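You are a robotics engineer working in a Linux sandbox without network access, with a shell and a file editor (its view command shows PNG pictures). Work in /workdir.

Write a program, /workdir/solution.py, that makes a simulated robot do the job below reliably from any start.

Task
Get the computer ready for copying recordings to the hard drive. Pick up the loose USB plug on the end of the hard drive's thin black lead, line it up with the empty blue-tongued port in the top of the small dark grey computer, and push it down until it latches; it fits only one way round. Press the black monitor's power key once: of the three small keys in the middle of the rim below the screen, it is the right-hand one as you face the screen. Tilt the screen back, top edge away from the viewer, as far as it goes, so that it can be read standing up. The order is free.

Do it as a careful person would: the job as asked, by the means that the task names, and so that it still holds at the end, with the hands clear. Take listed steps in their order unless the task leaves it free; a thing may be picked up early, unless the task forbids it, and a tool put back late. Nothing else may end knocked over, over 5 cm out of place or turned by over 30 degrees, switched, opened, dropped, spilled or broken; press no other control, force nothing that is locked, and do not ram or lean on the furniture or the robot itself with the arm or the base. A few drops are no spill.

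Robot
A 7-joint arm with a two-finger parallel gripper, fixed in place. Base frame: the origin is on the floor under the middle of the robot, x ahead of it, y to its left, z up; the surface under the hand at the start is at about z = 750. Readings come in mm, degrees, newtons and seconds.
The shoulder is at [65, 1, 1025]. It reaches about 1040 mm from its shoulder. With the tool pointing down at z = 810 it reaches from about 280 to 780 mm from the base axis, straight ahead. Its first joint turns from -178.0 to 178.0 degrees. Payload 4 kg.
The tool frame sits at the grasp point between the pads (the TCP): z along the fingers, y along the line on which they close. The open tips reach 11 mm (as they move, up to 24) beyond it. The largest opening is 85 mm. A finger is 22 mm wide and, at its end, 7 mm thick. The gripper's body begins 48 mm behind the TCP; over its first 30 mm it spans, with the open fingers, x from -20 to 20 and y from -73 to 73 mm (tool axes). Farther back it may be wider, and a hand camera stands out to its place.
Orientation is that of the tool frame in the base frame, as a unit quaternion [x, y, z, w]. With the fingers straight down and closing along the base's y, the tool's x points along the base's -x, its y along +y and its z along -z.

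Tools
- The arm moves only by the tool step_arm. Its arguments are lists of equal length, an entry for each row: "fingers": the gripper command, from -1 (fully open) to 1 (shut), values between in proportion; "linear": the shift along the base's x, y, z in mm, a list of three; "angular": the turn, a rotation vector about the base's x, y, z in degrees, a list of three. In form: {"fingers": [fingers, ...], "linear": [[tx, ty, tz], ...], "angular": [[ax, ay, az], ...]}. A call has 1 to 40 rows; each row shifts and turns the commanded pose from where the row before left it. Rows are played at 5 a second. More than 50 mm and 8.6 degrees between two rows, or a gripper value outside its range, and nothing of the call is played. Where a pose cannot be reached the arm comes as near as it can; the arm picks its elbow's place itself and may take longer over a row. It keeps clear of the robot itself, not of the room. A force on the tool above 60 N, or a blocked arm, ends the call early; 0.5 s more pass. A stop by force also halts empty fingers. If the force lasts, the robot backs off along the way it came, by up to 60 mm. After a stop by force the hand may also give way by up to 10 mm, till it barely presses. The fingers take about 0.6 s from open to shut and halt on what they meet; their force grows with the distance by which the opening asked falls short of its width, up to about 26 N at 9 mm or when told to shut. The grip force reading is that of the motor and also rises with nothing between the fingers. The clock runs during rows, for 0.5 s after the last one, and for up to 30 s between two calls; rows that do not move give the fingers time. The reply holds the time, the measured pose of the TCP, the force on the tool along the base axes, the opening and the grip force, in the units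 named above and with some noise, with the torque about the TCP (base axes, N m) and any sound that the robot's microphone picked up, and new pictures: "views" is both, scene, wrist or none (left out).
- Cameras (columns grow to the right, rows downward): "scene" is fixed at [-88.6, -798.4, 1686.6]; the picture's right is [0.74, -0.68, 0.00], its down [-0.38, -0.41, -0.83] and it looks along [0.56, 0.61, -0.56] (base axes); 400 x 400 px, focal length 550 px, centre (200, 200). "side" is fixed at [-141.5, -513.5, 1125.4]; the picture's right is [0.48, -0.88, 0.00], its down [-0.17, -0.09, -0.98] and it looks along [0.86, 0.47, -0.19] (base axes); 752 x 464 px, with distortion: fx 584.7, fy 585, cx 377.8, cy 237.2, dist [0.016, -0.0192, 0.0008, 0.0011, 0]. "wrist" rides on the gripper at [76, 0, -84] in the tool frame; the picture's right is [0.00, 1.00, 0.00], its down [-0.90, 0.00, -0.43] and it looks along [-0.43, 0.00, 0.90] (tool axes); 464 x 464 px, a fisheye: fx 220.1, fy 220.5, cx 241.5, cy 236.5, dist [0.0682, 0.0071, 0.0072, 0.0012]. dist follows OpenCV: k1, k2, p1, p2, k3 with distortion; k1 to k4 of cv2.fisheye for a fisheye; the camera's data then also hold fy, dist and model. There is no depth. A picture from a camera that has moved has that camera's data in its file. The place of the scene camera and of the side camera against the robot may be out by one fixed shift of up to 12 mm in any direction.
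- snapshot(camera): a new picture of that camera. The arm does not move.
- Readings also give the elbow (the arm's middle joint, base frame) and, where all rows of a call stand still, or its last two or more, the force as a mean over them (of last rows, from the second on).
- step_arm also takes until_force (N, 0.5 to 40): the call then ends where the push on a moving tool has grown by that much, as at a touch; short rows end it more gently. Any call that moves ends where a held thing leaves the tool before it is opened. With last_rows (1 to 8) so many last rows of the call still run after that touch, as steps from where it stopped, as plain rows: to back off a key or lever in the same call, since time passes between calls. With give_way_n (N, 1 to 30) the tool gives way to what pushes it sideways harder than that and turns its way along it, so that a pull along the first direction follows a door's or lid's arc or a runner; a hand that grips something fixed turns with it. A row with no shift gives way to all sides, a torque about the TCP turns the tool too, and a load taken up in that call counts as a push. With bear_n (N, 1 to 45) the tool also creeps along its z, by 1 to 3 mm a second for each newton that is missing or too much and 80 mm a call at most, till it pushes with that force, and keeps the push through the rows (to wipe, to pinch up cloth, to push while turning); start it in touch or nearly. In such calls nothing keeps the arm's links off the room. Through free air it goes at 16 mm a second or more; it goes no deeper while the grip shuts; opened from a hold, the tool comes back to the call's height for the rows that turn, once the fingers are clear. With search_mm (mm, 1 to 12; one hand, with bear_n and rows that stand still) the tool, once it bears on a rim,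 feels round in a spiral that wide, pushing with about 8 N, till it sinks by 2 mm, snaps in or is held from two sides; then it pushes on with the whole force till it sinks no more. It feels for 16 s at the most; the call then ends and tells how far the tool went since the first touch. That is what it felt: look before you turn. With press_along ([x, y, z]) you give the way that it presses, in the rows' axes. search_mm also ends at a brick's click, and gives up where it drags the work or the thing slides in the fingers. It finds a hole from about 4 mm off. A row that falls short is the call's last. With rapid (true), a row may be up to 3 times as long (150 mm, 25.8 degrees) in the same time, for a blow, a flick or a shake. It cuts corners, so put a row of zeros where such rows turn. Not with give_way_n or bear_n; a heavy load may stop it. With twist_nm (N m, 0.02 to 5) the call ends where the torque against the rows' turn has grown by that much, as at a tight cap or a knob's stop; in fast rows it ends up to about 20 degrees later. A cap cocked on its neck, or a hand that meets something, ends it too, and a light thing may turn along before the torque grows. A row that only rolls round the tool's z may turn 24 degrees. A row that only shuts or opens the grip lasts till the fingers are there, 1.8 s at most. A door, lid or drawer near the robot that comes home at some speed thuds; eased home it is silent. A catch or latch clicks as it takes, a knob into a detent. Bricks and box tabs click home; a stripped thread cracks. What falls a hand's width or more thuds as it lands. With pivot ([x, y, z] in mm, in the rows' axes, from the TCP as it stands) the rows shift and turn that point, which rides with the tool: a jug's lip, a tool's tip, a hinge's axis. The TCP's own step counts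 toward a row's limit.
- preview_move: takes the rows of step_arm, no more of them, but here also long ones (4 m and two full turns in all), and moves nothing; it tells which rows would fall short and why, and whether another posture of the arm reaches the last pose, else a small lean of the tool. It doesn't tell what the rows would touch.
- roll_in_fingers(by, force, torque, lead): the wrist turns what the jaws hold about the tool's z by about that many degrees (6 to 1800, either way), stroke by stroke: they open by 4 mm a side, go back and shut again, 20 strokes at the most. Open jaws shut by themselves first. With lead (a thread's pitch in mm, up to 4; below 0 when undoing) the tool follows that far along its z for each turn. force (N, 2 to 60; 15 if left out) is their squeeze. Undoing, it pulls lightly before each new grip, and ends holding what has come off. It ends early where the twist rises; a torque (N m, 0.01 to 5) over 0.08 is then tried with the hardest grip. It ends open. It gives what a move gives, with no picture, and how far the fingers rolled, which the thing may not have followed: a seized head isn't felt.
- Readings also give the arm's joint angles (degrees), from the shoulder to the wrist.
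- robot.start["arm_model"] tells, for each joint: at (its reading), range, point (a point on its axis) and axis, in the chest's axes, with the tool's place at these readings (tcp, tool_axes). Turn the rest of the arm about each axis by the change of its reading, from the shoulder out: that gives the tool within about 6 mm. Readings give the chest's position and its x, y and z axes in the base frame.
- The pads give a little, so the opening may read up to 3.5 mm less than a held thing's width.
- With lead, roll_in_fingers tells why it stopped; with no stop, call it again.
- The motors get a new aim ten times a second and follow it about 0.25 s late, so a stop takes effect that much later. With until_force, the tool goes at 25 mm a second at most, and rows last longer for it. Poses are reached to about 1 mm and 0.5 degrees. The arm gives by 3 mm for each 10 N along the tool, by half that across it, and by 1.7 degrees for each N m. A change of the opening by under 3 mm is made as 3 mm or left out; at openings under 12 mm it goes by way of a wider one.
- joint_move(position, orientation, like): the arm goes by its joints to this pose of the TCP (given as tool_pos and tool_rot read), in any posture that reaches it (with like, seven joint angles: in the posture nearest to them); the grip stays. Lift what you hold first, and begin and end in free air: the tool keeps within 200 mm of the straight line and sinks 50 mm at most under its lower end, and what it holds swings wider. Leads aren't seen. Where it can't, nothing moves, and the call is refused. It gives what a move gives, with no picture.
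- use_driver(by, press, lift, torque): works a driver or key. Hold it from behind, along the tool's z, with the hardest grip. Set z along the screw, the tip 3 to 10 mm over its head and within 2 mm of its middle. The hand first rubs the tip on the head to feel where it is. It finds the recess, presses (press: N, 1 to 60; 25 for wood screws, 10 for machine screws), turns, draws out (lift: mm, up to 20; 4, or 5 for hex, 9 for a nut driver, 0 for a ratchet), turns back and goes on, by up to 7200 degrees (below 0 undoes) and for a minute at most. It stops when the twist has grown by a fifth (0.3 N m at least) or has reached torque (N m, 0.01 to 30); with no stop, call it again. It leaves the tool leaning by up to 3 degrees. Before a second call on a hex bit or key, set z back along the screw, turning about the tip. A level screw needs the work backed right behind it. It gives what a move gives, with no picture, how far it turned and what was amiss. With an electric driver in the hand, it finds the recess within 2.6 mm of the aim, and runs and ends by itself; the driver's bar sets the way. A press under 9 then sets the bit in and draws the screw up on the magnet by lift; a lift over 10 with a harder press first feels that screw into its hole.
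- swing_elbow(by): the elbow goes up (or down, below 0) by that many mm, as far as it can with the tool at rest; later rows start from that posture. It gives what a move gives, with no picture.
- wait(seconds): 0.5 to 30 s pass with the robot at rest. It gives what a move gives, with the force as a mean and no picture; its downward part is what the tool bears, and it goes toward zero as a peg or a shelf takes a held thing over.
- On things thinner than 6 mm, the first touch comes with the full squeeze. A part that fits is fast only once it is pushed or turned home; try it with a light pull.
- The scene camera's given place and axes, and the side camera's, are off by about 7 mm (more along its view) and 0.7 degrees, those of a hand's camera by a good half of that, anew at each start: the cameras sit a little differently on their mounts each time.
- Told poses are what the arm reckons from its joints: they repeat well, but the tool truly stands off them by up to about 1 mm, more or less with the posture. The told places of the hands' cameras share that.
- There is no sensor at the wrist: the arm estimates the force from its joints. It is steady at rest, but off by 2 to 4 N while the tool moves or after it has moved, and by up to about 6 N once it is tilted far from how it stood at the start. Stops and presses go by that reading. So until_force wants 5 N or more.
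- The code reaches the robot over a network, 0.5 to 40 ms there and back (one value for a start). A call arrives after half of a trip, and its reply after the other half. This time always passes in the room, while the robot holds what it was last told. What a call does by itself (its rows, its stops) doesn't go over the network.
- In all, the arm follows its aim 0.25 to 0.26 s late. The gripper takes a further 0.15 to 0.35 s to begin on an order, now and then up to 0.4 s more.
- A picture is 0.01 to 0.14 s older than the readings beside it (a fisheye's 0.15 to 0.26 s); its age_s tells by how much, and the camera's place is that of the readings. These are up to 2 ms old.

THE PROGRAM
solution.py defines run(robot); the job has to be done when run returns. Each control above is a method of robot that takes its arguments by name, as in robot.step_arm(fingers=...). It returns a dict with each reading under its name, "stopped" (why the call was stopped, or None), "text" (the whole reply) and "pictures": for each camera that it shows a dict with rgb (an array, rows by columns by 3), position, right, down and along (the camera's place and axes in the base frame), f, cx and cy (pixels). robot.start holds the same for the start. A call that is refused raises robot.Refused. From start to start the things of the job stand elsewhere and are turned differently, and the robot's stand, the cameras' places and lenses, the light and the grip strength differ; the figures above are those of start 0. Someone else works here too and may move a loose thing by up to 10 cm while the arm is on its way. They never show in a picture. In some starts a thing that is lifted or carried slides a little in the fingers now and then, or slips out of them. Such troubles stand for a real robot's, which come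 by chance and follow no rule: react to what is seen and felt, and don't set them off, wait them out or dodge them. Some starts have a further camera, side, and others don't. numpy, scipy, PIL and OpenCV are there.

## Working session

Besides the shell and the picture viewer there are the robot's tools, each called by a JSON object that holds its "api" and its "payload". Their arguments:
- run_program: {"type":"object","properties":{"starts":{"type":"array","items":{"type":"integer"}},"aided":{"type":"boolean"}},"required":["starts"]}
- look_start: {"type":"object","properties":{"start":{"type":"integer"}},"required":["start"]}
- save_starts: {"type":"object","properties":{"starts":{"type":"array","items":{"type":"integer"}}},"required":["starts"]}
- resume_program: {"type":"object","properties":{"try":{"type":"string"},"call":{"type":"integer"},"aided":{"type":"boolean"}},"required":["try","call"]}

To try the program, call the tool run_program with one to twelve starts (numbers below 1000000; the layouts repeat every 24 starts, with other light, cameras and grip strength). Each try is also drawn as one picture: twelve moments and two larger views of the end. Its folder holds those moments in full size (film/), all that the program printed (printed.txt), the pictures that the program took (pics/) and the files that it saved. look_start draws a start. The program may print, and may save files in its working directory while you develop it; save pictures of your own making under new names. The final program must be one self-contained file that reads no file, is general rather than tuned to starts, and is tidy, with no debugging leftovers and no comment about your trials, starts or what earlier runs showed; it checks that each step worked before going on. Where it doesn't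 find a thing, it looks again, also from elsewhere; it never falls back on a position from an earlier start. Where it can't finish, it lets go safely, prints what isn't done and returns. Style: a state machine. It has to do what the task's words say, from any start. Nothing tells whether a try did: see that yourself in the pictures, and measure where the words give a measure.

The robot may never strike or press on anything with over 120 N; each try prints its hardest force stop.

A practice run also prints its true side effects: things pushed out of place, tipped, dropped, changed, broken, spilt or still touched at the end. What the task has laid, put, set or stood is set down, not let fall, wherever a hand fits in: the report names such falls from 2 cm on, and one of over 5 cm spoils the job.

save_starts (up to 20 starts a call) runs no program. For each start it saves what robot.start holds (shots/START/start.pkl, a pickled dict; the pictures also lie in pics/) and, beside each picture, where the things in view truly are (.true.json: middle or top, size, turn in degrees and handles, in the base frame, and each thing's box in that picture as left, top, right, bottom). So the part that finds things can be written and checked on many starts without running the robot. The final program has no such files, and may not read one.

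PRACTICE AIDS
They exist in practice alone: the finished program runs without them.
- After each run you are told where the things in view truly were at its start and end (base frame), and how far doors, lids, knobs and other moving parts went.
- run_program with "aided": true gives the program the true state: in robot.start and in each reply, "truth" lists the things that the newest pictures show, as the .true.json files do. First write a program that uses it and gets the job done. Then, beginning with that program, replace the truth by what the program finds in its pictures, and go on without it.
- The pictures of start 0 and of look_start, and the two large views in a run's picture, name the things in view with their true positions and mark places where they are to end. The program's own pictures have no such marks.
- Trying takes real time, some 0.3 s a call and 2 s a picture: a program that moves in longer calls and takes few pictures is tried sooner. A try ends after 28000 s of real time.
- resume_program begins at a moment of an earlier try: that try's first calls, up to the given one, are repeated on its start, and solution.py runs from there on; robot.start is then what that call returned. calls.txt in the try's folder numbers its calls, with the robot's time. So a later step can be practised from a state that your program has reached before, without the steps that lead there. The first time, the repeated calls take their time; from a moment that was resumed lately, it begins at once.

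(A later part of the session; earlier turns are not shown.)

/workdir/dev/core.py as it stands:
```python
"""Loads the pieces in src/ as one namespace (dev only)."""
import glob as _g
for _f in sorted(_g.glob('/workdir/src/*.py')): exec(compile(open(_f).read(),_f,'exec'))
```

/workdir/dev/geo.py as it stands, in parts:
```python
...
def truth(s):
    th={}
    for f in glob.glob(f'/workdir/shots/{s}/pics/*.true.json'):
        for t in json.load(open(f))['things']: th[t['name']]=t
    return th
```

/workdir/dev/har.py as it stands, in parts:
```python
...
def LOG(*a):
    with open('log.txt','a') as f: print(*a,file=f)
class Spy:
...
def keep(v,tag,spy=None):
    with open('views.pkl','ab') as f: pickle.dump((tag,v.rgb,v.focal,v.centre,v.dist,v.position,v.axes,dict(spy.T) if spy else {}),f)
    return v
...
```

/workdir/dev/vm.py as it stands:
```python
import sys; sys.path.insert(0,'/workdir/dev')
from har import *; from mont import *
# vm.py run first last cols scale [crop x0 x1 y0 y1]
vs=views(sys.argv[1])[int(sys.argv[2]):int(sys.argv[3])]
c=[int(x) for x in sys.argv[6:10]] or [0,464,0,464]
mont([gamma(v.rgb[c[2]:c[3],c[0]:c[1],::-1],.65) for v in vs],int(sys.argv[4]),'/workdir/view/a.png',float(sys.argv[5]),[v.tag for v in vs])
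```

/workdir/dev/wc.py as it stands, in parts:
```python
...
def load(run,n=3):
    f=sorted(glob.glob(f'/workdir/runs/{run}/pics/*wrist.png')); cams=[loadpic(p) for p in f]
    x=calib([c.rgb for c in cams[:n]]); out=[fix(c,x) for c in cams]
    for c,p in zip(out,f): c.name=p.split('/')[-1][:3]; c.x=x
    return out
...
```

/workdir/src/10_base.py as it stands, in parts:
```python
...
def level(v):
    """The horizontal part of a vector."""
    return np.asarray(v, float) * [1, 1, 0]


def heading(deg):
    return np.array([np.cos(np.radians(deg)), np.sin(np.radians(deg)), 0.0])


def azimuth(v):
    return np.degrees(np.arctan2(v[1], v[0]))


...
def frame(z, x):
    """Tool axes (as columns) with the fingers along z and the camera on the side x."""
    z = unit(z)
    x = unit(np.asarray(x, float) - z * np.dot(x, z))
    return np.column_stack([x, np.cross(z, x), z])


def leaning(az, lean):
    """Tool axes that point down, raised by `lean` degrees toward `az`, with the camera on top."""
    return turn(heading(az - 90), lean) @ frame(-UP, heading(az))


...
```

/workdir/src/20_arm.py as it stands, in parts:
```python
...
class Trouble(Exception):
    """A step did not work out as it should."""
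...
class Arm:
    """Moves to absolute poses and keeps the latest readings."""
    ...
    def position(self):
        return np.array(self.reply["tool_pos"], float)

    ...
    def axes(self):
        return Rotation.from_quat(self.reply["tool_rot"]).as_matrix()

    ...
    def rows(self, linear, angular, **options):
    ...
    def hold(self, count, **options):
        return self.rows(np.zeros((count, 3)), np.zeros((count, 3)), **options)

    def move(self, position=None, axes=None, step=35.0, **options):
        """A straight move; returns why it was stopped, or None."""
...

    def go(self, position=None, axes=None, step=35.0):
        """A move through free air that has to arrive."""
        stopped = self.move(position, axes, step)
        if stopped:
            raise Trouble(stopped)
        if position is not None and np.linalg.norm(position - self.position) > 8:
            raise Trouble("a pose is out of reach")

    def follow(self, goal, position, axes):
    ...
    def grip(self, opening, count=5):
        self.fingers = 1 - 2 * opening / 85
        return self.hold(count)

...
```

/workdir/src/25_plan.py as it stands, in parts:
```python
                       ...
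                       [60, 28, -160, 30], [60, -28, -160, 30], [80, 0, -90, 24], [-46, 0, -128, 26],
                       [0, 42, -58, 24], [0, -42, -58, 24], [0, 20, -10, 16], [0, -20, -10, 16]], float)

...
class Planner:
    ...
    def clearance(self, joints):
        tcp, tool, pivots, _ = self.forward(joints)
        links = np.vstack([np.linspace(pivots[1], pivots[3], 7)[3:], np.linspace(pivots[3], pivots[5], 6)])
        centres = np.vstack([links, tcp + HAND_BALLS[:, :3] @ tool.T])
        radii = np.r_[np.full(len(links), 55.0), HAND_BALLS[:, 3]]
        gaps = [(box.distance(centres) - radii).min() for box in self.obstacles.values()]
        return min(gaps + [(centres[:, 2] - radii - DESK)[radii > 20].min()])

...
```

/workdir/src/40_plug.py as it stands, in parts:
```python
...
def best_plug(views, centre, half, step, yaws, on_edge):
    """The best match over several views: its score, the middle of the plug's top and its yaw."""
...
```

View /workdir/start0/pics/000_side.png

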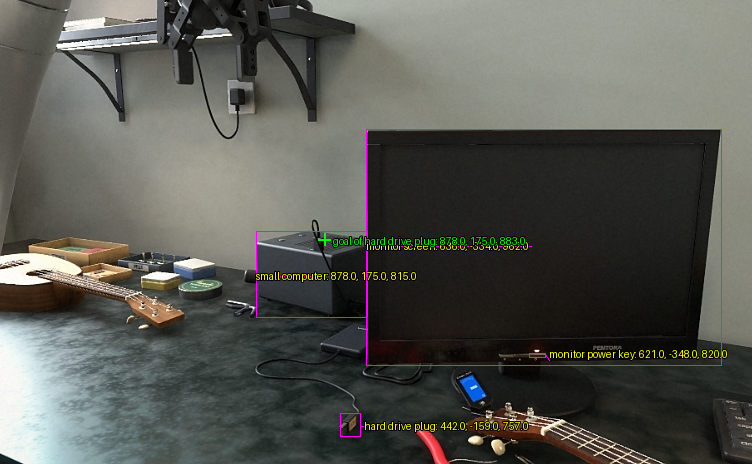

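```bash
cd /workdir && cat dev/t3.py dev/geo.py dev/mont.py && python3 dev/t3.py; python3 dev/vm.py 022_start10 0 16 4 0.75
```

```text
import sys; sys.path.insert(0,'/workdir/dev')
from core import *; import geo
for s in range(24):
    T=geo.truth(s); cc=T['small computer']; c=np.array(cc['centre']); ex=heading(cc['yaw']); ey=heading(cc['yaw']+90); port=c+65*UP-27.2*ex-69.5*ey
    st=geo.start(s); P=Planner(st); sh=P.pivots[1]
    mon=T['monitor screen']
    d=port-sh
    print(s,cc['yaw'],port.round(),'r',round(np.hypot(*d[:2])),'az',round(azimuth(d)),'h rel',round((azimuth(-ex)-azimuth(d)+180)%360-180),'perp',round(d@ey),'along',round(d@-ex),'plug',T.get('hard drive plug',{}).get('centre'),'mon',mon['centre'])
import numpy as np, cv2, json, pickle, glob
from scipy.spatial.transform import Rotation as Rot
class Cam:
    def __init__(s,p):
        s.p=p; s.pos=np.array(p['position'],float)
        R=np.array([p['right'],p['down'],p['along']],float).T
        u,_,vt=np.linalg.svd(R); s.R=u@vt
        s.fx=p['f']; s.fy=p.get('fy',p['f']); s.cx=p['cx']; s.cy=p['cy']
        s.dist=np.array(p.get('dist',[0,0,0,0,0]),float); s.model=p.get('model','pin'); s.rgb=p.get('rgb')
    def proj(s,P):
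        Q=(np.asarray(P,float)-s.pos)@s.R
        x,y,z=Q[...,0],Q[...,1],Q[...,2]
        if s.model=='fisheye':
            r=np.hypot(x,y)+1e-12; th=np.arctan2(r,z); k=s.dist; t2=th*th
            d=th*(1+t2*(k[0]+t2*(k[1]+t2*(k[2]+t2*k[3]))))
            a,b=x/r*d,y/r*d
        else:
            a,b=x/z,y/z; k=s.dist; r2=a*a+b*b
            m=1+r2*(k[0]+r2*(k[1]+r2*k[4]))
            a,b=a*m+2*k[2]*a*b+k[3]*(r2+2*a*a), b*m+k[2]*(r2+2*b*b)+2*k[3]*a*b
        return np.stack([s.cx+s.fx*a,s.cy+s.fy*b],-1)
    def ray(s,uv):
        uv=np.asarray(uv,float); a=(uv[...,0]-s.cx)/s.fx; b=(uv[...,1]-s.cy)/s.fy; k=s.dist
        if s.model=='fisheye':
            d=np.hypot(a,b)+1e-12; th=d.copy()
            for _ in range(12):
                t2=th*th; th=th-(th*(1+t2*(k[0]+t2*(k[1]+t2*(k[2]+t2*k[3]))))-d)/(1+t2*(3*k[0]+t2*(5*k[1]+t2*(7*k[2]+9*t2*k[3]))))
            v=np.stack([a/d*np.sin(th),b/d*np.sin(th),np.cos(th)],-1)
        else:
            x,y=a,b
            for _ in range(8):
                r2=x*x+y*y; m=1+r2*(k[0]+r2*(k[1]+r2*k[4]))
                x,y=(a-2*k[2]*x*y-k[3]*(r2+2*x*x))/m,(b-k[2]*(r2+2*y*y)-2*k[3]*x*y)/m
            v=np.stack([x,y,np.ones_like(x)],-1); v/=np.linalg.norm(v,axis=-1,keepdims=True)
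        return v@s.R.T
    def hit(s,uv,p0,n):
        r=s.ray(uv); n=np.asarray(n,float); t=((np.asarray(p0,float)-s.pos)@n)/(r@n)
        return s.pos+r*t[...,None]
    def ortho(s,o,ex,ey,w,h,res,interp=cv2.INTER_CUBIC):
        u=(np.arange(int(w/res))+0.5)*res-w/2; v=(np.arange(int(h/res))+0.5)*res-h/2
        P=np.asarray(o,float)+u[None,:,None]*np.asarray(ex,float)+v[:,None,None]*np.asarray(ey,float)
        m=s.proj(P).astype(np.float32)
        return cv2.remap(s.rgb,m[...,0],m[...,1],interp)
def loadpic(path):
    p=json.load(open(path.replace('.png','.json'))); p['rgb']=cv2.imread(path)[...,::-1].copy(); return Cam(p)
def start(s): return pickle.load(open(f'/workdir/shots/{s}/start.pkl','rb'))
def truth(s):
    th={}
    for f in glob.glob(f'/workdir/shots/{s}/pics/*.true.json'):
        for t in json.load(open(f))['things']: th[t['name']]=t
    return th
import sys, cv2, numpy as np
def mont(ims, cols, out, scale=1.0, labels=None):
    ims=[cv2.resize(i,None,fx=scale,fy=scale,interpolation=cv2.INTER_CUBIC if scale>1 else cv2.INTER_AREA) for i in ims]
    h=max(i.shape[0] for i in ims); w=max(i.shape[1] for i in ims)
    rows=(len(ims)+cols-1)//cols
    M=np.zeros((rows*h,cols*w,3),np.uint8)
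    for k,i in enumerate(ims):
        if i.ndim==2: i=cv2.cvtColor(i,cv2.COLOR_GRAY2BGR)
        i=i.copy()
        if labels: cv2.putText(i,str(labels[k]),(3,14),0,0.5,(0,255,255),1)
        M[k//cols*h:k//cols*h+i.shape[0],k%cols*w:k%cols*w+i.shape[1]]=i
    cv2.imwrite(out,M)
def gamma(im,g=0.6):
    return (255*(im/255.)**g).astype(np.uint8)
if __name__=='__main__':
    for cam in ['scene','wrist','side']:
        for j in range(2):
            ss=range(12*j,12*j+12)
            mont([cv2.imread(f'shots/{s}/pics/000_{cam}.png') for s in ss],4 if cam!='side' else 3,f'view/{cam}{j}.png',1.0 if cam!='side' else 0.8,list(ss))
0 172.0 [915. 240. 880.] r 882 az 16 h rel -24 perp -354 along 808 plug [442.0, -159.0, 757.0] mon [636.0, -334.0, 962.0]
1 -179.0 [921. 194. 880.] r 888 az 13 h rel -12 perp -180 along 869 plug [442.0, -159.0, 757.0] mon [636.0, -334.0, 962.0]
2 -98.0 [822. 169. 880.] r 784 az 13 h rel 69 perp 733 along 278 plug [442.0, -159.0, 757.0] mon [636.0, -334.0, 962.0]
3 -98.0 [816. 148. 880.] r 765 az 11 h rel 71 perp 724 along 248 plug [442.0, -159.0, 757.0] mon [636.0, -334.0, 962.0]
4 166.0 [939. 203. 880.] r 903 az 13 h rel -27 perp -414 along 802 plug [442.0, -159.0, 757.0] mon [636.0, -334.0, 962.0]
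5 178.0 [881. 129. 880.] r 832 az 9 h rel -11 perp -163 along 816 plug [442.0, -209.0, 757.0] mon [636.0, -384.0, 962.0]
6 -174.0 [921. 114. 880.] r 872 az 8 h rel -2 perp -28 along 871 plug [442.0, -209.0, 757.0] mon [636.0, -384.0, 962.0]
7 180.0 [877. 116. 880.] r 831 az 8 h rel -8 perp -117 along 822 plug [442.0, -159.0, 757.0] mon [636.0, -334.0, 962.0]
8 -175.0 [914. 171. 880.] r 865 az 11 h rel -6 perp -94 along 860 plug [442.0, -159.0, 757.0] mon [636.0, -334.0, 962.0]
9 -82.0 [813. 143. 880.] r 768 az 11 h rel 87 perp 767 along 42 plug [442.0, -159.0, 757.0] mon [636.0, -334.0, 962.0]
10 179.0 [961. 158. 880.] r 916 az 10 h rel -11 perp -179 along 899 plug [442.0, -159.0, 757.0] mon [636.0, -334.0, 962.0]
11 -176.0 [910. 204. 880.] r 876 az 14 h rel -10 perp -150 along 863 plug [442.0, -159.0, 757.0] mon [636.0, -334.0, 962.0]
12 -123.0 [ 627. -418.  880.] r 709 az -36 h rel 93 perp 708 along -40 plug [236.0, -460.0, 757.0] mon [249.0, -721.0, 962.0]
13 -173.0 [942. 203. 880.] r 904 az 13 h rel -6 perp -100 along 899 plug [442.0, -159.0, 757.0] mon [636.0, -334.0, 962.0]
14 -177.0 [917. 131. 880.] r 867 az 9 h rel -6 perp -91 along 862 plug [442.0, -209.0, 757.0] mon [636.0, -384.0, 962.0]
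15 -100.0 [828. 114. 880.] r 773 az 9 h rel 71 perp 732 along 249 plug [442.0, -159.0, 757.0] mon [636.0, -334.0, 962.0]
16 -103.0 [834. 120. 880.] r 784 az 9 h rel 68 perp 726 along 297 plug [442.0, -159.0, 757.0] mon [636.0, -334.0, 962.0]
17 -74.0 [824. 101. 880.] r 770 az 8 h rel 98 perp 762 along -108 plug [442.0, -159.0, 757.0] mon [636.0, -334.0, 962.0]
18 -92.0 [741. 363. 880.] r 773 az 28 h rel 60 perp 667 along 391 plug [442.0, 41.0, 757.0] mon [636.0, -134.0, 962.0]
19 172.0 [954. 196. 880.] r 910 az 12 h rel -20 perp -316 along 853 plug [442.0, -159.0, 757.0] mon [636.0, -334.0, 962.0]
20 -165.0 [924. 234. 880.] r 900 az 15 h rel 0 perp -6 along 900 plug [442.0, -159.0, 757.0] mon [636.0, -334.0, 962.0]
21 -95.0 [838. 191. 880.] r 803 az 14 h rel 71 perp 759 along 264 plug [442.0, -209.0, 757.0] mon [636.0, -384.0, 962.0]
22 -88.0 [705. 146. 880.] r 664 az 13 h rel 79 perp 652 along 128 plug [442.0, -159.0, 757.0] mon [636.0, -334.0, 962.0]
23 -141.0 [ 665. -497.  880.] r 787 az -39 h rel 78 perp 770 along 162 plug [200.0, -495.0, 757.0] mon [214.0, -757.0, 962.0]
```

View /workdir/view/a.png

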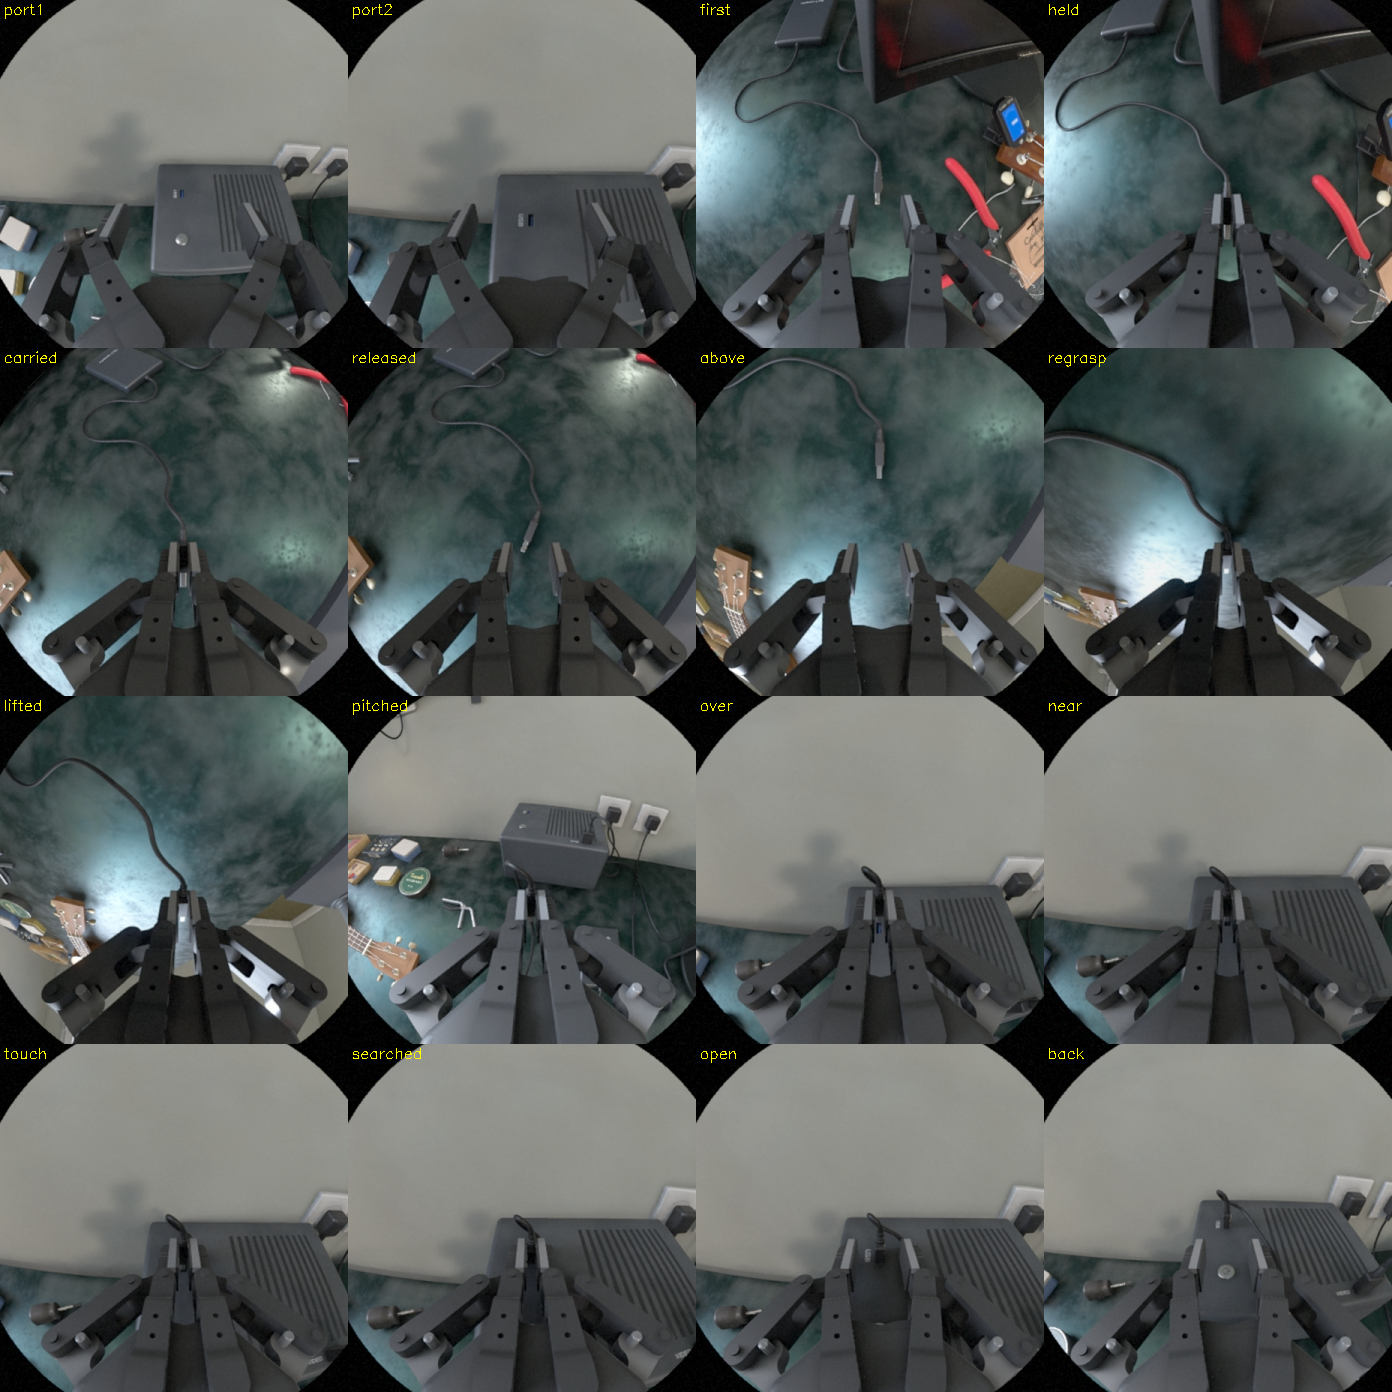

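```bash
cd /workdir && cut -c1-210 runs/022_start10/log.txt | grep -v TRUTH | sed -n '1,70p' | sed -e "s/ q \[[^]]*\]//" 
```

```text
1 step_ 1.1 [408.7, -170.5, 1240.2] F [0.8, 1.7, 0.1] o 85.2 0.0   
2 step_ 2.3 [408.8, -170.3, 1239.7] F [0.6, 1.7, 0.3] o 85.2 0.0   PIC
3 joint 5.6 [408.6, -112.6, 1238.3] F [-0.7, 3.5, 0.7] o 85.2 0.1   
4 joint 8.7 [399.0, -54.9, 1239.1] F [0.4, 0.6, -1.1] o 85.2 0.1   
5 joint 11.9 [379.8, 0.3, 1239.7] F [-1.7, 2.4, 0.1] o 85.2 0.1   
6 joint 14.7 [615.7, 188.9, 1184.2] F [-1.4, 2.1, 1.0] o 85.2 0.1   
7 joint 17.5 [803.0, 262.0, 1142.9] F [-2.3, 2.5, -0.8] o 85.2 0.0   
8 joint 20.3 [881.2, 158.9, 979.5] F [-2.5, 3.1, -1.6] o 85.2 0.1   
9 step_ 21.4 [881.6, 159.5, 980.1] F [-2.3, 3.4, -1.2] o 85.2 0.0   PIC
10 step_ 22.5 [941.5, 158.4, 925.6] F [-2.9, 3.7, 1.8] o 85.2 0.0   
11 step_ 23.6 [941.3, 158.3, 924.9] F [-3.0, 3.8, 0.8] o 85.2 0.1   PIC
12 step_ 24.9 [881.7, 159.8, 979.9] F [-2.4, 3.0, -0.8] o 85.2 0.0   
13 joint 27.2 [703.6, 17.8, 1036.2] F [-1.9, 2.9, 0.3] o 85.2 0.0   
14 joint 29.4 [400.0, -59.6, 950.2] F [-0.4, 3.8, -0.3] o 85.2 0.2   
15 step_ 30.9 [400.0, -59.8, 950.0] F [-0.7, 3.9, 0.0] o 35.6 0.1   
16 joint 34.0 [407.3, -204.1, 901.4] F [-2.0, 3.3, -1.6] o 35.6 0.0   
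17 joint 38.5 [413.0, -161.5, 822.1] F [-2.1, 4.0, 0.1] o 35.6 0.0   
18 step_ 39.6 [413.0, -161.5, 822.0] F [-2.0, 3.9, 0.1] o 35.6 0.1   PIC
    FIND 2.09 [ 443.4 -157.9  765. ] 184
19 step_ 41.4 [435.8, -159.8, 778.4] F [-2.4, 2.8, 1.2] o 35.6 0.0   
20 step_ 43.3 [435.9, -159.8, 778.4] F [-2.2, 3.6, 0.9] o 7.5 25.9   
21 step_ 44.4 [435.9, -159.8, 778.4] F [-2.2, 3.6, 1.0] o 7.5 25.5   PIC
22 step_ 46.3 [435.5, -159.9, 828.0] F [-2.7, 3.0, -0.6] o 7.5 25.3   
23 step_ 51.5 [420.1, 140.9, 830.0] F [-0.7, 3.0, -0.7] o 7.5 25.1   
24 step_ 52.6 [420.4, 140.6, 830.5] F [-0.7, 3.1, -0.6] o 7.5 25.8   PIC
25 step_ 53.7 [419.9, 140.5, 789.8] F [-0.7, 3.0, 0.7] o 7.5 26.2   
26 step_ 55.0 [419.7, 140.3, 779.1] F [0.2, 2.9, 0.8] o 7.5 25.9   
27 step_ 56.9 [419.7, 140.3, 779.1] F [0.3, 2.8, 0.9] o 29.6 0.1   
28 step_ 58.6 [404.9, 157.8, 823.1] F [-0.5, 2.3, -0.4] o 29.6 0.0   
29 step_ 59.7 [404.9, 157.6, 822.8] F [-0.6, 2.4, -0.5] o 29.6 0.2   PIC
    FIND 1.72 [423.8 135.5 765. ] 108
30 joint 63.1 [507.3, 303.1, 853.7] F [-1.9, 2.1, 0.7] o 29.6 0.1   
31 joint 66.1 [453.1, 351.0, 852.9] F [-0.7, 2.1, -1.5] o 29.6 0.2   
32 joint 69.2 [400.3, 207.2, 834.6] F [-0.2, 1.9, -0.7] o 29.6 0.0   
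33 step_ 71.1 [400.3, 207.2, 834.6] F [-0.2, 1.8, -0.7] o 34.8 0.1   
34 step_ 72.2 [400.3, 207.1, 834.6] F [-0.3, 1.9, -0.7] o 34.8 0.0   PIC
    FIND 1.91 [423.  136.3 765. ] 108
35 step_ 73.7 [429.5, 115.9, 806.1] F [-1.5, 1.4, -0.1] o 34.8 0.0   
36 step_ 75.0 [426.2, 125.6, 778.2] F [-0.8, 0.5, -1.2] o 34.8 0.1   
37 step_ 77.0 [427.1, 125.6, 778.2] F [-0.7, 0.7, -1.4] o 8.1 25.6   
38 step_ 78.1 [427.1, 125.6, 778.2] F [-0.7, 0.6, -1.4] o 8.1 26.2   PIC
TIP [-23.20756339   0.81592331  31.73334166]
39 step_ 79.8 [427.2, 125.8, 858.5] F [-1.0, 1.4, -1.5] o 8.1 25.5   
40 step_ 80.9 [427.2, 125.6, 858.1] F [-1.2, 1.4, -1.4] o 8.1 26.1   PIC
41 joint 83.3 [452.5, 100.1, 870.4] F [-0.5, 1.6, -0.6] o 8.1 25.6   
42 joint 85.6 [483.0, 74.2, 900.2] F [-0.6, 2.6, -0.2] o 8.1 25.9   
43 step_ 88.7 [651.5, 103.2, 960.1] F [-2.8, 3.4, -1.1] o 8.1 25.6   
44 step_ 89.8 [651.5, 103.3, 960.0] F [-3.0, 3.3, 0.0] o 8.1 25.4   PIC
45 step_ 93.3 [940.9, 159.5, 939.5] F [-2.5, 3.3, -0.7] o 8.1 25.7   
46 step_ 94.5 [940.9, 159.0, 939.1] F [-2.6, 3.3, -0.6] o 8.1 25.7   PIC
48 step_ 95.5 [940.4, 158.6, 919.0] F [-3.5, 2.4, -1.9] o 8.1 25.7   
49 step_ 96.7 [940.4, 159.0, 919.5] F [-3.5, 2.4, -2.0] o 8.1 26.1   PIC
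50 step_ 100.7 [940.2, 158.9, 914.2] F [-3.2, 2.1, -1.3] o 8.1 26.3 stopped in row 17: the force on the tool changed by as much as was asked; the commanded pose now lies on the r
51 step_ 101.8 [941.1, 159.1, 914.3] F [-2.7, 2.6, -1.8] o 8.1 26.5   PIC
52 step_ 114.5 [934.6, 158.3, 899.2] F [-3.7, 3.7, -0.5] o 8.1 25.7 stopped in row 10: it sank and bears again, or is held from two sides; the commanded pose is now the measured 
53 step_ 115.6 [934.6, 158.3, 899.2] F [-3.2, 3.7, -0.1] o 8.1 25.7   PIC
tip [ -1.62530274  -0.70032126 -10.98413093]
55 step_ 117.5 [934.5, 158.5, 898.3] F [-4.2, 3.9, -2.3] o 35.2 0.0   
56 step_ 118.7 [934.5, 158.4, 898.2] F [-4.1, 3.9, -2.4] o 35.2 0.0   PIC
57 step_ 120.4 [876.2, 159.4, 912.1] F [-3.5, 3.1, -1.8] o 35.2 0.1   
58 step_ 121.5 [876.4, 159.0, 911.8] F [-3.4, 3.1, -1.9] o 35.2 0.1   PIC
59 step_ 123.0 [816.8, 160.1, 971.7] F [-2.8, 3.2, -1.8] o 35.2 0.0   
60 step_ 124.1 [816.7, 160.1, 971.8] F [-2.8, 3.1, -1.6] o 35.2 0.1   PIC
```

```bash
cd /workdir && cat > solution.py <<'EOF'
import sys; sys.path.insert(0,'/workdir/dev')
from har import *
from core import *
DOWN=[0,0,-1]
def run(robot):
    robot=Spy(robot); a=Arm(robot); T=robot.T; a.fingers=1.0
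    a.mount=pickle.load(open('/workdir/runs/022_start10/mount.pkl','rb'))
    def look(tag): v=keep(a.look(),tag,robot); return v
    import geo
    cc=geo.truth(10)['small computer']; c=np.array(cc['centre'])
    ex=heading(cc['yaw']); ey=heading(cc['yaw']+90); port=c+65*UP-25*ex-69.5*ey
    TIP=np.array([-23.2,0,31.7]); h=-ex; R=leaning(azimuth(h),68)
    def tip(): return a.position+a.axes@TIP-port
    def to(p,**o):
        d=p-tip(); n=int(np.linalg.norm(d)/o.pop('step',5))+1
        sp=np.degrees(Rotation.from_matrix(R@a.axes.T).as_rotvec())
        return a.rows([d/n]*n,[sp/n]*n,**o)
    for u,w in [(3,0),(2,0),(1,0),(0,0),(-1,0),(-2,0),(-3,0),(0,1),(0,-1),(0,2),(0,-2),(0,.5),(0,-.5)]:
        to(u*h+w*ey+3*UP); a.hold(1); to(u*h+w*ey+3*UP); t0=tip()
        s=a.rows([[0,0,-.7]]*11,[[0,0,0]]*11,until_force=6)
        t=tip(); LOG('PECK',u,w,'from',round(t0@h,1),round(t0@ey,1),'to',round(t@h,1),round(t@ey,1),round(t[2],1),'stop' if s else 'free',a.reply['contact_force'])
        a.rows([[0,0,(4-t[2])/3]]*3,[[0,0,0]]*3)
    look('end')
EOF
```

```text
(no output)
```

{"api": "resume_program", "payload": {"try": "022_start10", "call": 49, "aided": true}}

```text
start 10: the program ran to its end; ended at 177 s after 66 calls; force stops 0; side effects: usb plug is still touched; drive lead is still touched; picture: runs/025_start10/film.png
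truly, at the start (base frame, mm): hard drive plug middle [442.0, -159.0, 757.0], turned 33.0 degrees; small computer middle [933.0, 89.0, 815.0], turned 179.0 degrees; monitor power key middle [621.0, -348.0, 820.0], slid to -0.0 (shut 0.0, open 1.0); monitor screen middle [636.0, -334.0, 962.0], turned to 0.0 degrees (shut -15.0, open 4.0); tuner display middle [516.0, -295.0, 800.0], turned to -0.0 degrees (shut -150.0, open 150.0); monitor dimmer key middle [599.0, -312.0, 820.0], slid to -0.0 (shut 0.0, open 1.0); pliers handle middle [433.0, -278.0, 758.0], turned to -0.0 degrees (shut 0.0, open 62.0); clip tuner middle [513.0, -304.0, 774.0], turned -26.0 degrees; side cutting pliers middle [352.0, -279.0, 757.0], turned -90.0 degrees; mahogany ukulele c string tuning peg middle [460.0, -318.0, 768.0], turned to -0.0 degrees (shut 0.0, open 360.0); mahogany ukulele g string tuning peg middle [445.0, -349.0, 776.0], turned to -0.0 degrees (shut 0.0, open 360.0); medium white string offcut middle [422.0, -297.0, 752.0]; monitor brighter key middle [610.0, -330.0, 820.0], slid to -0.0 (shut 0.0, open 1.0); long white string offcut middle [314.0, -342.0, 754.0]; medium white string offcut middle [336.0, -358.0, 756.0]; hard drive lead middle [540.0, -27.0, 753.0]
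truly, at the end (base frame, mm): hard drive plug middle [960.0, 159.0, 905.0], turned 178.0 degrees; small computer middle [933.0, 89.0, 815.0], turned 179.0 degrees; monitor power key middle [621.0, -348.0, 820.0], slid to -0.0 (shut 0.0, open 1.0); monitor screen middle [636.0, -334.0, 962.0], turned to 0.0 degrees (shut -15.0, open 4.0); hard drive lead middle [838.0, 122.0, 850.0]; video plug middle [861.0, 30.0, 895.0], turned 179.0 degrees; computer plug middle [1018.0, -60.0, 880.0], turned -90.0 degrees; stubby screwdriver middle [925.0, 370.0, 766.0], turned -65.0 degrees; capo lever middle [739.0, 265.0, 755.0], turned to 0.0 degrees (shut 0.0, open -24.0); computer cord middle [954.0, -80.0, 781.0]; ukulele capo middle [732.0, 292.0, 755.0], turned -90.0 degrees; external hard drive middle [743.0, 6.0, 758.0], turned -145.0 degrees; wax tin lid middle [785.0, 435.0, 768.0], turned -90.0 degrees; monitor plug middle [1018.0, -180.0, 880.0], turned -90.0 degrees; wax tin middle [785.0, 435.0, 760.0], turned -90.0 degrees; monitor video lead middle [835.0, -158.0, 792.0]
truly, parts that move: monitor power key slides from 0 (shut) to 1 (open) mm: -0 at the start, -0 to -0 on the way, -0 at the end; monitor screen turns from -15 (shut) to 4 (open) degrees: 0 at the start, 0 to 0 on the way, 0 at the end; tuner display turns from -150 (shut) to 150 (open) degrees: -0 at the start, -0 to -0 on the way, -0 at the end; monitor dimmer key slides from 0 (shut) to 1 (open) mm: -0 at the start, -0 to -0 on the way, -0 at the end; pliers handle turns from 0 (shut) to 62 (open) degrees: -0 at the start, -0 to -0 on the way, -0 at the end; mahogany ukulele c string tuning peg turns from 0 (shut) to 360 (open) degrees: -0 at the start, -0 to -0 on the way, -0 at the end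; mahogany ukulele g string tuning peg turns from 0 (shut) to 360 (open) degrees: -0 at the start, -0 to -0 on the way, -0 at the end; monitor brighter key slides from 0 (shut) to 1 (open) mm: -0 at the start, -0 to -0 on the way, -0 at the end
```

```bash
cd /workdir && grep PECK runs/$(ls runs | tail -1)/log.txt; ls runs | tail -3
```

```text
PECK 3 0 from 3.5 0.7 to 3.2 0.3 0.9 free [-5.0, 2.1, 3.8]
PECK 2 0 from 2.1 -1.2 to 2.1 -0.1 0.9 stop [-3.1, 2.6, 0.2]
PECK 1 0 from 0.2 -0.1 to 0.7 0.2 -2.2 free [-3.3, 2.0, 3.1]
PECK 0 0 from -0.7 -0.3 to -0.5 0.0 1.0 free [-5.2, 1.9, 3.6]
PECK -1 0 from -0.9 0.1 to -0.5 0.1 -1.6 stop [-3.1, 4.0, -0.6]
PECK -2 0 from -1.9 0.0 to -2.0 0.1 0.9 free [-5.0, 2.6, 5.2]
PECK -3 0 from -3.4 -0.5 to -3.5 -0.3 1.1 stop [-2.4, 2.2, 2.0]
PECK 0 1 from 0.6 1.9 to 0.3 1.3 1.1 free [-4.2, 2.4, 4.8]
PECK 0 -1 from 0.5 -0.7 to 0.6 -0.3 -1.8 free [-3.5, 1.7, 3.1]
PECK 0 2 from -0.2 2.0 to -0.6 1.9 1.1 stop [-2.8, 2.7, 0.3]
PECK 0 -2 from 0.5 -1.6 to 0.4 -1.8 0.9 free [-5.7, 3.6, 5.2]
PECK 0 0.5 from -0.6 0.4 to -0.6 -0.8 0.3 stop [-3.9, 5.6, 1.0]
PECK 0 -0.5 from 0.2 -0.3 to -0.3 -0.2 0.6 stop [-3.1, 0.0, 0.3]
023_start3
024_start3
025_start10
```

```bash
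cd /workdir && cut -c1-330 runs/025_start10/log.txt | sed -n '1,20p'; sed -n '50,56p' runs/025_start10/calls.txt | cut -c1-250; grep -n "^5[0-2] " runs/022_start10/log.txt | cut -c1-900
```

```text
1 step_ 97.4 [941.2, 158.2, 916.4] F [-3.0, 1.6, -0.7] o 8.1 25.7 q [25, 62, 21, 67, -33, -14, 9]   
2 step_ 98.1 [941.3, 158.0, 915.9] F [-3.1, 1.6, -0.8] o 8.1 25.9 q [25, 62, 21, 67, -32, -14, 9]   
3 step_ 98.8 [942.1, 157.7, 916.6] F [-3.5, 1.7, -1.1] o 8.1 26.0 q [25, 62, 21, 67, -33, -14, 9]   
4 step_ 101.5 [941.5, 158.1, 914.2] F [-5.0, 2.1, 3.8] o 8.1 25.8 q [25, 63, 20, 67, -32, -15, 8]   
PECK 3 0 from 3.5 0.7 to 3.2 0.3 0.9 free [-5.0, 2.1, 3.8]
5 step_ 102.7 [941.7, 158.1, 914.3] F [-3.5, 2.3, 1.6] o 8.1 25.6 q [25, 63, 20, 67, -32, -14, 8]   
6 step_ 103.4 [940.6, 158.0, 914.4] F [-1.8, 2.2, 0.1] o 8.1 25.9 q [24, 62, 19, 68, -31, -15, 8]   
7 step_ 104.1 [940.5, 158.1, 914.4] F [-2.2, 2.0, -0.3] o 8.1 26.0 q [24, 62, 19, 68, -31, -15, 8]   
8 step_ 104.8 [940.6, 159.5, 915.9] F [-3.6, 2.3, -0.8] o 8.1 26.1 q [24, 62, 19, 68, -31, -15, 8]   
9 step_ 107.8 [940.5, 158.6, 914.2] F [-3.1, 2.6, 0.2] o 8.1 25.7 q [24, 62, 20, 68, -31, -15, 8] stopped in row 11: the force on the tool changed by as much as was asked; the commanded pose now lies on the row's line, as far along as the tool got ["stopped in row 11: the force on the tool changed by as much as was asked; the co
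PECK 2 0 from 2.1 -1.2 to 2.1 -0.1 0.9 stop [-3.1, 2.6, 0.2]
10 step_ 108.9 [941.1, 158.6, 916.9] F [-3.5, 3.2, 0.0] o 8.1 25.9 q [24, 62, 20, 67, -32, -14, 9]   
11 step_ 109.6 [939.8, 158.6, 916.7] F [-3.6, 3.0, -1.3] o 8.1 25.7 q [24, 62, 19, 68, -31, -15, 8]   
12 step_ 110.3 [939.9, 158.5, 916.6] F [-3.6, 3.0, -1.2] o 8.1 26.0 q [24, 62, 19, 68, -31, -15, 8]   
13 step_ 111.2 [938.8, 158.6, 916.0] F [-2.5, 2.3, -0.6] o 8.1 25.6 q [25, 62, 20, 68, -32, -14, 9]   
14 step_ 113.9 [939.2, 158.3, 911.2] F [-3.3, 2.0, 3.1] o 8.1 25.7 q [25, 62, 20, 68, -32, -15, 8]   
PECK 1 0 from 0.2 -0.1 to 0.7 0.2 -2.2 free [-3.3, 2.0, 3.1]
15 step_ 115.0 [939.0, 158.3, 915.0] F [-2.5, 1.8, -0.8] o 8.1 26.3 q [25, 62, 20, 68, -32, -14, 8]   
16 step_ 115.8 [938.9, 158.6, 916.3] F [-2.7, 2.0, -1.6] o 8.1 25.9 q [25, 62, 20, 68, -32, -15, 8]   
17 step_ 116.5 [939.0, 158.5, 916.2] F [-2.7, 2.1, -1.6] o 8.1 25.7 q [25, 62, 20, 68, -32, -15, 8]   
50 97.4 s step_arm
51 98.1 s step_arm
52 98.8 s step_arm
53 101.5 s step_arm
54 102.7 s step_arm
55 103.4 s step_arm
56 104.1 s step_arm
65:50 step_ 100.7 [940.2, 158.9, 914.2] F [-3.2, 2.1, -1.3] o 8.1 26.3 q [24, 62, 20, 68, -31, -16, 8] stopped in row 17: the force on the tool changed by as much as was asked; the commanded pose now lies on the row's line, as far along as the tool got ["stopped in row 17: the force on the tool changed by as much as was asked; the commanded pose now lies on the row's line, as far along as the tool got"] 
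66:51 step_ 101.8 [941.1, 159.1, 914.3] F [-2.7, 2.6, -1.8] o 8.1 26.5 q [24, 62, 20, 68, -32, -14, 9]   PIC
68:52 step_ 114.5 [934.6, 158.3, 899.2] F [-3.7, 3.7, -0.5] o 8.1 25.7 q [23, 65, 15, 72, -26, -31, 4] stopped in row 10: it sank and bears again, or is held from two sides; the commanded pose is now the measured one ['the tool went since the first touch: [-6.3, -0.7, -15.1]', 'heard: snap', 'stopped in row 10: it sank and bears again, or is held from two sides; the commanded pose is now the measured one'] 
```

```bash
cd /workdir
python3 - <<'EOF'
import re
p='/workdir/src/20_arm.py'; s=open(p).read()
s=s.replace('''        stopped = self.move(position, axes, step)
        if stopped:
            raise Trouble(stopped)
        if position is not None and np.linalg.norm(position - self.position) > 8:
            raise Trouble("a pose is out of reach")
''','''        for _ in range(3):
            if self.move(position, axes, step):
                raise Trouble(self.reply["stopped"])
            if np.linalg.norm(position - self.position) < 1.5:
                return
            self.aim = self.position, self.axes
        if np.linalg.norm(position - self.position) > 5:
            raise Trouble("a pose is out of reach")
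''').replace("def go(self, position=None,","def go(self, position,")
open(p,'w').write(s)
p='/workdir/src/25_plan.py'; s=open(p).read()
s=s.replace("return min(gaps + [(centres[:, 2] - radii - DESK)[radii > 20].min()])","return min(gaps + [(centres[:, 2] - radii - DESK).min()])")
s=s.replace("[0, 20, -10, 16], [0, -20, -10, 16]]","[0, 20, -10, 16], [0, -20, -10, 16],\n                       [0, 0, 12, 14]]")
open(p,'w').write(s)
EOF
cat > solution.py <<'EOF'
import sys; sys.path.insert(0,'/workdir/dev')
from har import *
from core import *
DOWN=[0,0,-1]
def run(robot):
    robot=Spy(robot); a=Arm(robot); T=robot.T
    a.mount=pickle.load(open('/workdir/runs/022_start3/mount.pkl','rb'))
    def tr(): LOG('    TRUTH',T['hard drive plug']['centre'],T['hard drive plug']['foot_top_z'],(a.axes.T@(T['hard drive plug']['centre']-a.position)).round(1))
    def look(tag): v=keep(a.look(),tag,robot); tr(); return v
    def find(vs,c):
        s,m,y=best_plug(vs,c,40,1.0,np.arange(0,360,10),True); s,m,y=best_plug(vs,m,3,.5,y+np.arange(-10,11,2),True); LOG('    FIND',round(s,2),m.round(1),y)
        return level(m),y
    m=np.array([422,138.,0]); y=108
    for e,g,F in ((0,16,20),(1,16,28),(-1,16,14),(0,16,20)):
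        LOG('ATTEMPT',e,g,F)
        t=heading(y); a.grip(30,3); a.grip(g,1); a.go(m+835*UP+76*t,frame(-UP,-t)); m,y=find([look('above')],m)
        t=heading(y); L=heading(y+90); R=frame(-np.cos(np.radians(30))*UP+.5*L,-t)
        P0=m-5*t+(3.5+e)*L+750*UP
        def P(th): return P0+15.8*(np.cos(np.radians(108-th))*L+np.sin(np.radians(108-th))*UP)-R@[0,g/2,24.4]
        a.go(P(0)+20*UP,R); a.go(P(0)+1*UP,R,6); a.hold(5,bear_n=8,press_along=DOWN)
        d=np.diff([P(th) for th in np.linspace(0,56,22)],axis=0)
        a.rows(d,0*d,bear_n=8,press_along=DOWN); a.grip(0); LOG('RESULT0',a.opening)
        cc_=a.position+a.axes@[0,0,24.4]
        a.go(level(cc_)+(760+24.4)*UP,frame(-UP,-t)); a.hold(8,bear_n=F,press_along=DOWN); LOG('RESULT1',a.opening,a.position[2]-774.4)
        w=[2.5]*3+[-2.5]*6+[2.5]*6+[-2.5]*3
        a.rows([[0,0,0]]*len(w),[k*L for k in w],bear_n=F,press_along=DOWN,pivot=[0,0,-22]);  LOG('RESULT2',a.opening,a.position[2]-774.4)
        a.hold(3,bear_n=10,press_along=DOWN); LOG('RESULT3',a.opening,a.position[2]-774.4); look('flat')
        z=a.position[2]
        if a.opening>12:
            s=a.move(a.position+60*UP,None,15); look('up')
            if not s: a.go(level(a.position)+(z+2)*UP,None,15)
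        a.grip(30); a.go(level(a.position)+830*UP,None,15)
EOF
```

```text
(no output)
```

{"api": "resume_program", "payload": {"try": "022_start3", "call": 32, "aided": true}}

```text
start 3: the program ran to its end; ended at 205 s after 83 calls; force stops 0; side effects: none; picture: runs/026_start3/film.png
truly, at the start (base frame, mm): hard drive plug middle [442.0, -159.0, 757.0], turned 33.0 degrees; small computer middle [881.0, 111.0, 815.0], turned -98.0 degrees; monitor power key middle [621.0, -348.0, 820.0], slid to -0.0 (shut 0.0, open 1.0); monitor screen middle [636.0, -334.0, 962.0], turned to 0.0 degrees (shut -15.0, open 4.0); hard drive lead middle [540.0, -27.0, 753.0]
truly, at the end (base frame, mm): hard drive plug middle [414.0, 135.0, 758.0], turned 159.0 degrees; small computer middle [881.0, 111.0, 815.0], turned -98.0 degrees; monitor power key middle [621.0, -348.0, 820.0], slid to -0.0 (shut 0.0, open 1.0); monitor screen middle [636.0, -334.0, 962.0], turned to 0.0 degrees (shut -15.0, open 4.0); hard drive lead middle [526.0, 48.0, 753.0]; external hard drive middle [690.0, -25.0, 758.0], turned -90.0 degrees; capo lever middle [739.0, 265.0, 755.0], turned to 0.0 degrees (shut 0.0, open -24.0); ukulele capo middle [732.0, 292.0, 755.0], turned -90.0 degrees; side cutting pliers middle [352.0, -279.0, 757.0], turned -90.0 degrees; pliers handle middle [433.0, -278.0, 758.0], turned to -0.0 degrees (shut 0.0, open 62.0); tuner display middle [516.0, -295.0, 800.0], turned to -0.0 degrees (shut -150.0, open 150.0); monitor video lead middle [776.0, -114.0, 786.0]
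truly, parts that move: monitor power key slides from 0 (shut) to 1 (open) mm: -0 at the start, -0 to -0 on the way, -0 at the end; monitor screen turns from -15 (shut) to 4 (open) degrees: 0 at the start, 0 to 0 on the way, 0 at the end; spruce ukulele e string tuning peg turns from 0 (shut) to 360 (open) degrees: 0 at the start, 0 to 0 on the way, 0 at the end; spruce ukulele a string tuning peg turns from 0 (shut) to 360 (open) degrees: 0 at the start, 0 to 0 on the way, 0 at the end; spruce ukulele c string tuning peg turns from 0 (shut) to 360 (open) degrees: -0 at the start, -0 to -0 on the way, -0 at the end; spruce ukulele g string tuning peg turns from 0 (shut) to 360 (open) degrees: -0 at the start, -0 to -0 on the way, -0 at the end; capo lever turns from 0 (shut) to -24 (open) degrees: 0 at the start, 0 to 0 on the way, 0 at the end; spruce ukulele a string slides from 0 (shut) to 3 (open) mm: 0 at the start, 0 to 0 on the way, 0 at the end
```

```bash
cd /workdir && r=$(ls runs | tail -1); grep -E "ATT|RESULT|TRUTH|FIND|left" runs/$r/log.txt | cut -c1-200; python3 dev/vm.py $r 0 12 6 2.0 180 300 220 340
```

```text
ATTEMPT 0 16 20
    TRUTH [423.0, 138.0, 757.0] [750.0, 765.0] [76.4 -0.5 78.4]
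    FIND 2.18 [422.5 138.2 765. ] 108
RESULT0 15.1
RESULT1 15.1 1.8000000000000682
RESULT2 14.9 -0.1999999999999318
RESULT3 14.9 -0.1999999999999318
    TRUTH [419.0, 136.0, 754.0] [750.0, 759.0] [-3.6 -0.2 20.2]
    TRUTH [417.0, 135.0, 811.0] [806.0, 815.0] [-3.3 -0.1 20. ]
ATTEMPT 1 16 28
    TRUTH [420.0, 136.0, 757.0] [750.0, 765.0] [76.5  2.5 78.3]
    FIND 2.2 [420.  137.2 765. ] 90
RESULT0 15.1
RESULT1 14.9 3.3999999999999773
RESULT2 14.9 0.0
RESULT3 14.9 0.10000000000002274
    TRUTH [415.0, 136.0, 754.0] [750.0, 758.0] [-3.6  0.1 20.5]
    TRUTH [413.0, 135.0, 810.0] [806.0, 814.0] [-3.6  0.2 20.1]
ATTEMPT -1 16 14
    TRUTH [416.0, 135.0, 758.0] [750.0, 765.0] [78.5  3.5 76.8]
    FIND 2.17 [416.8 136.2 765. ] 80
RESULT0 15.1
RESULT1 15.1 3.3999999999999773
RESULT2 14.9 2.0
RESULT3 14.9 2.0
    TRUTH [413.0, 137.0, 754.0] [749.0, 758.0] [-3.4 -0.1 22.4]
    TRUTH [410.0, 136.0, 809.0] [805.0, 814.0] [-3.4  0.7 23. ]
ATTEMPT 0 16 20
    TRUTH [416.0, 134.0, 758.0] [750.0, 765.0] [78.4 -0.2 77. ]
    FIND 2.16 [416.9 135.1 765. ] 74
RESULT0 14.9
RESULT1 14.9 3.800000000000068
RESULT2 14.9 0.39999999999997726
RESULT3 14.9 0.5
    TRUTH [411.0, 137.0, 754.0] [750.0, 758.0] [-3.7  0.7 20.9]
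    TRUTH [410.0, 136.0, 811.0] [807.0, 815.0] [-3.7  0.2 20.5]
```

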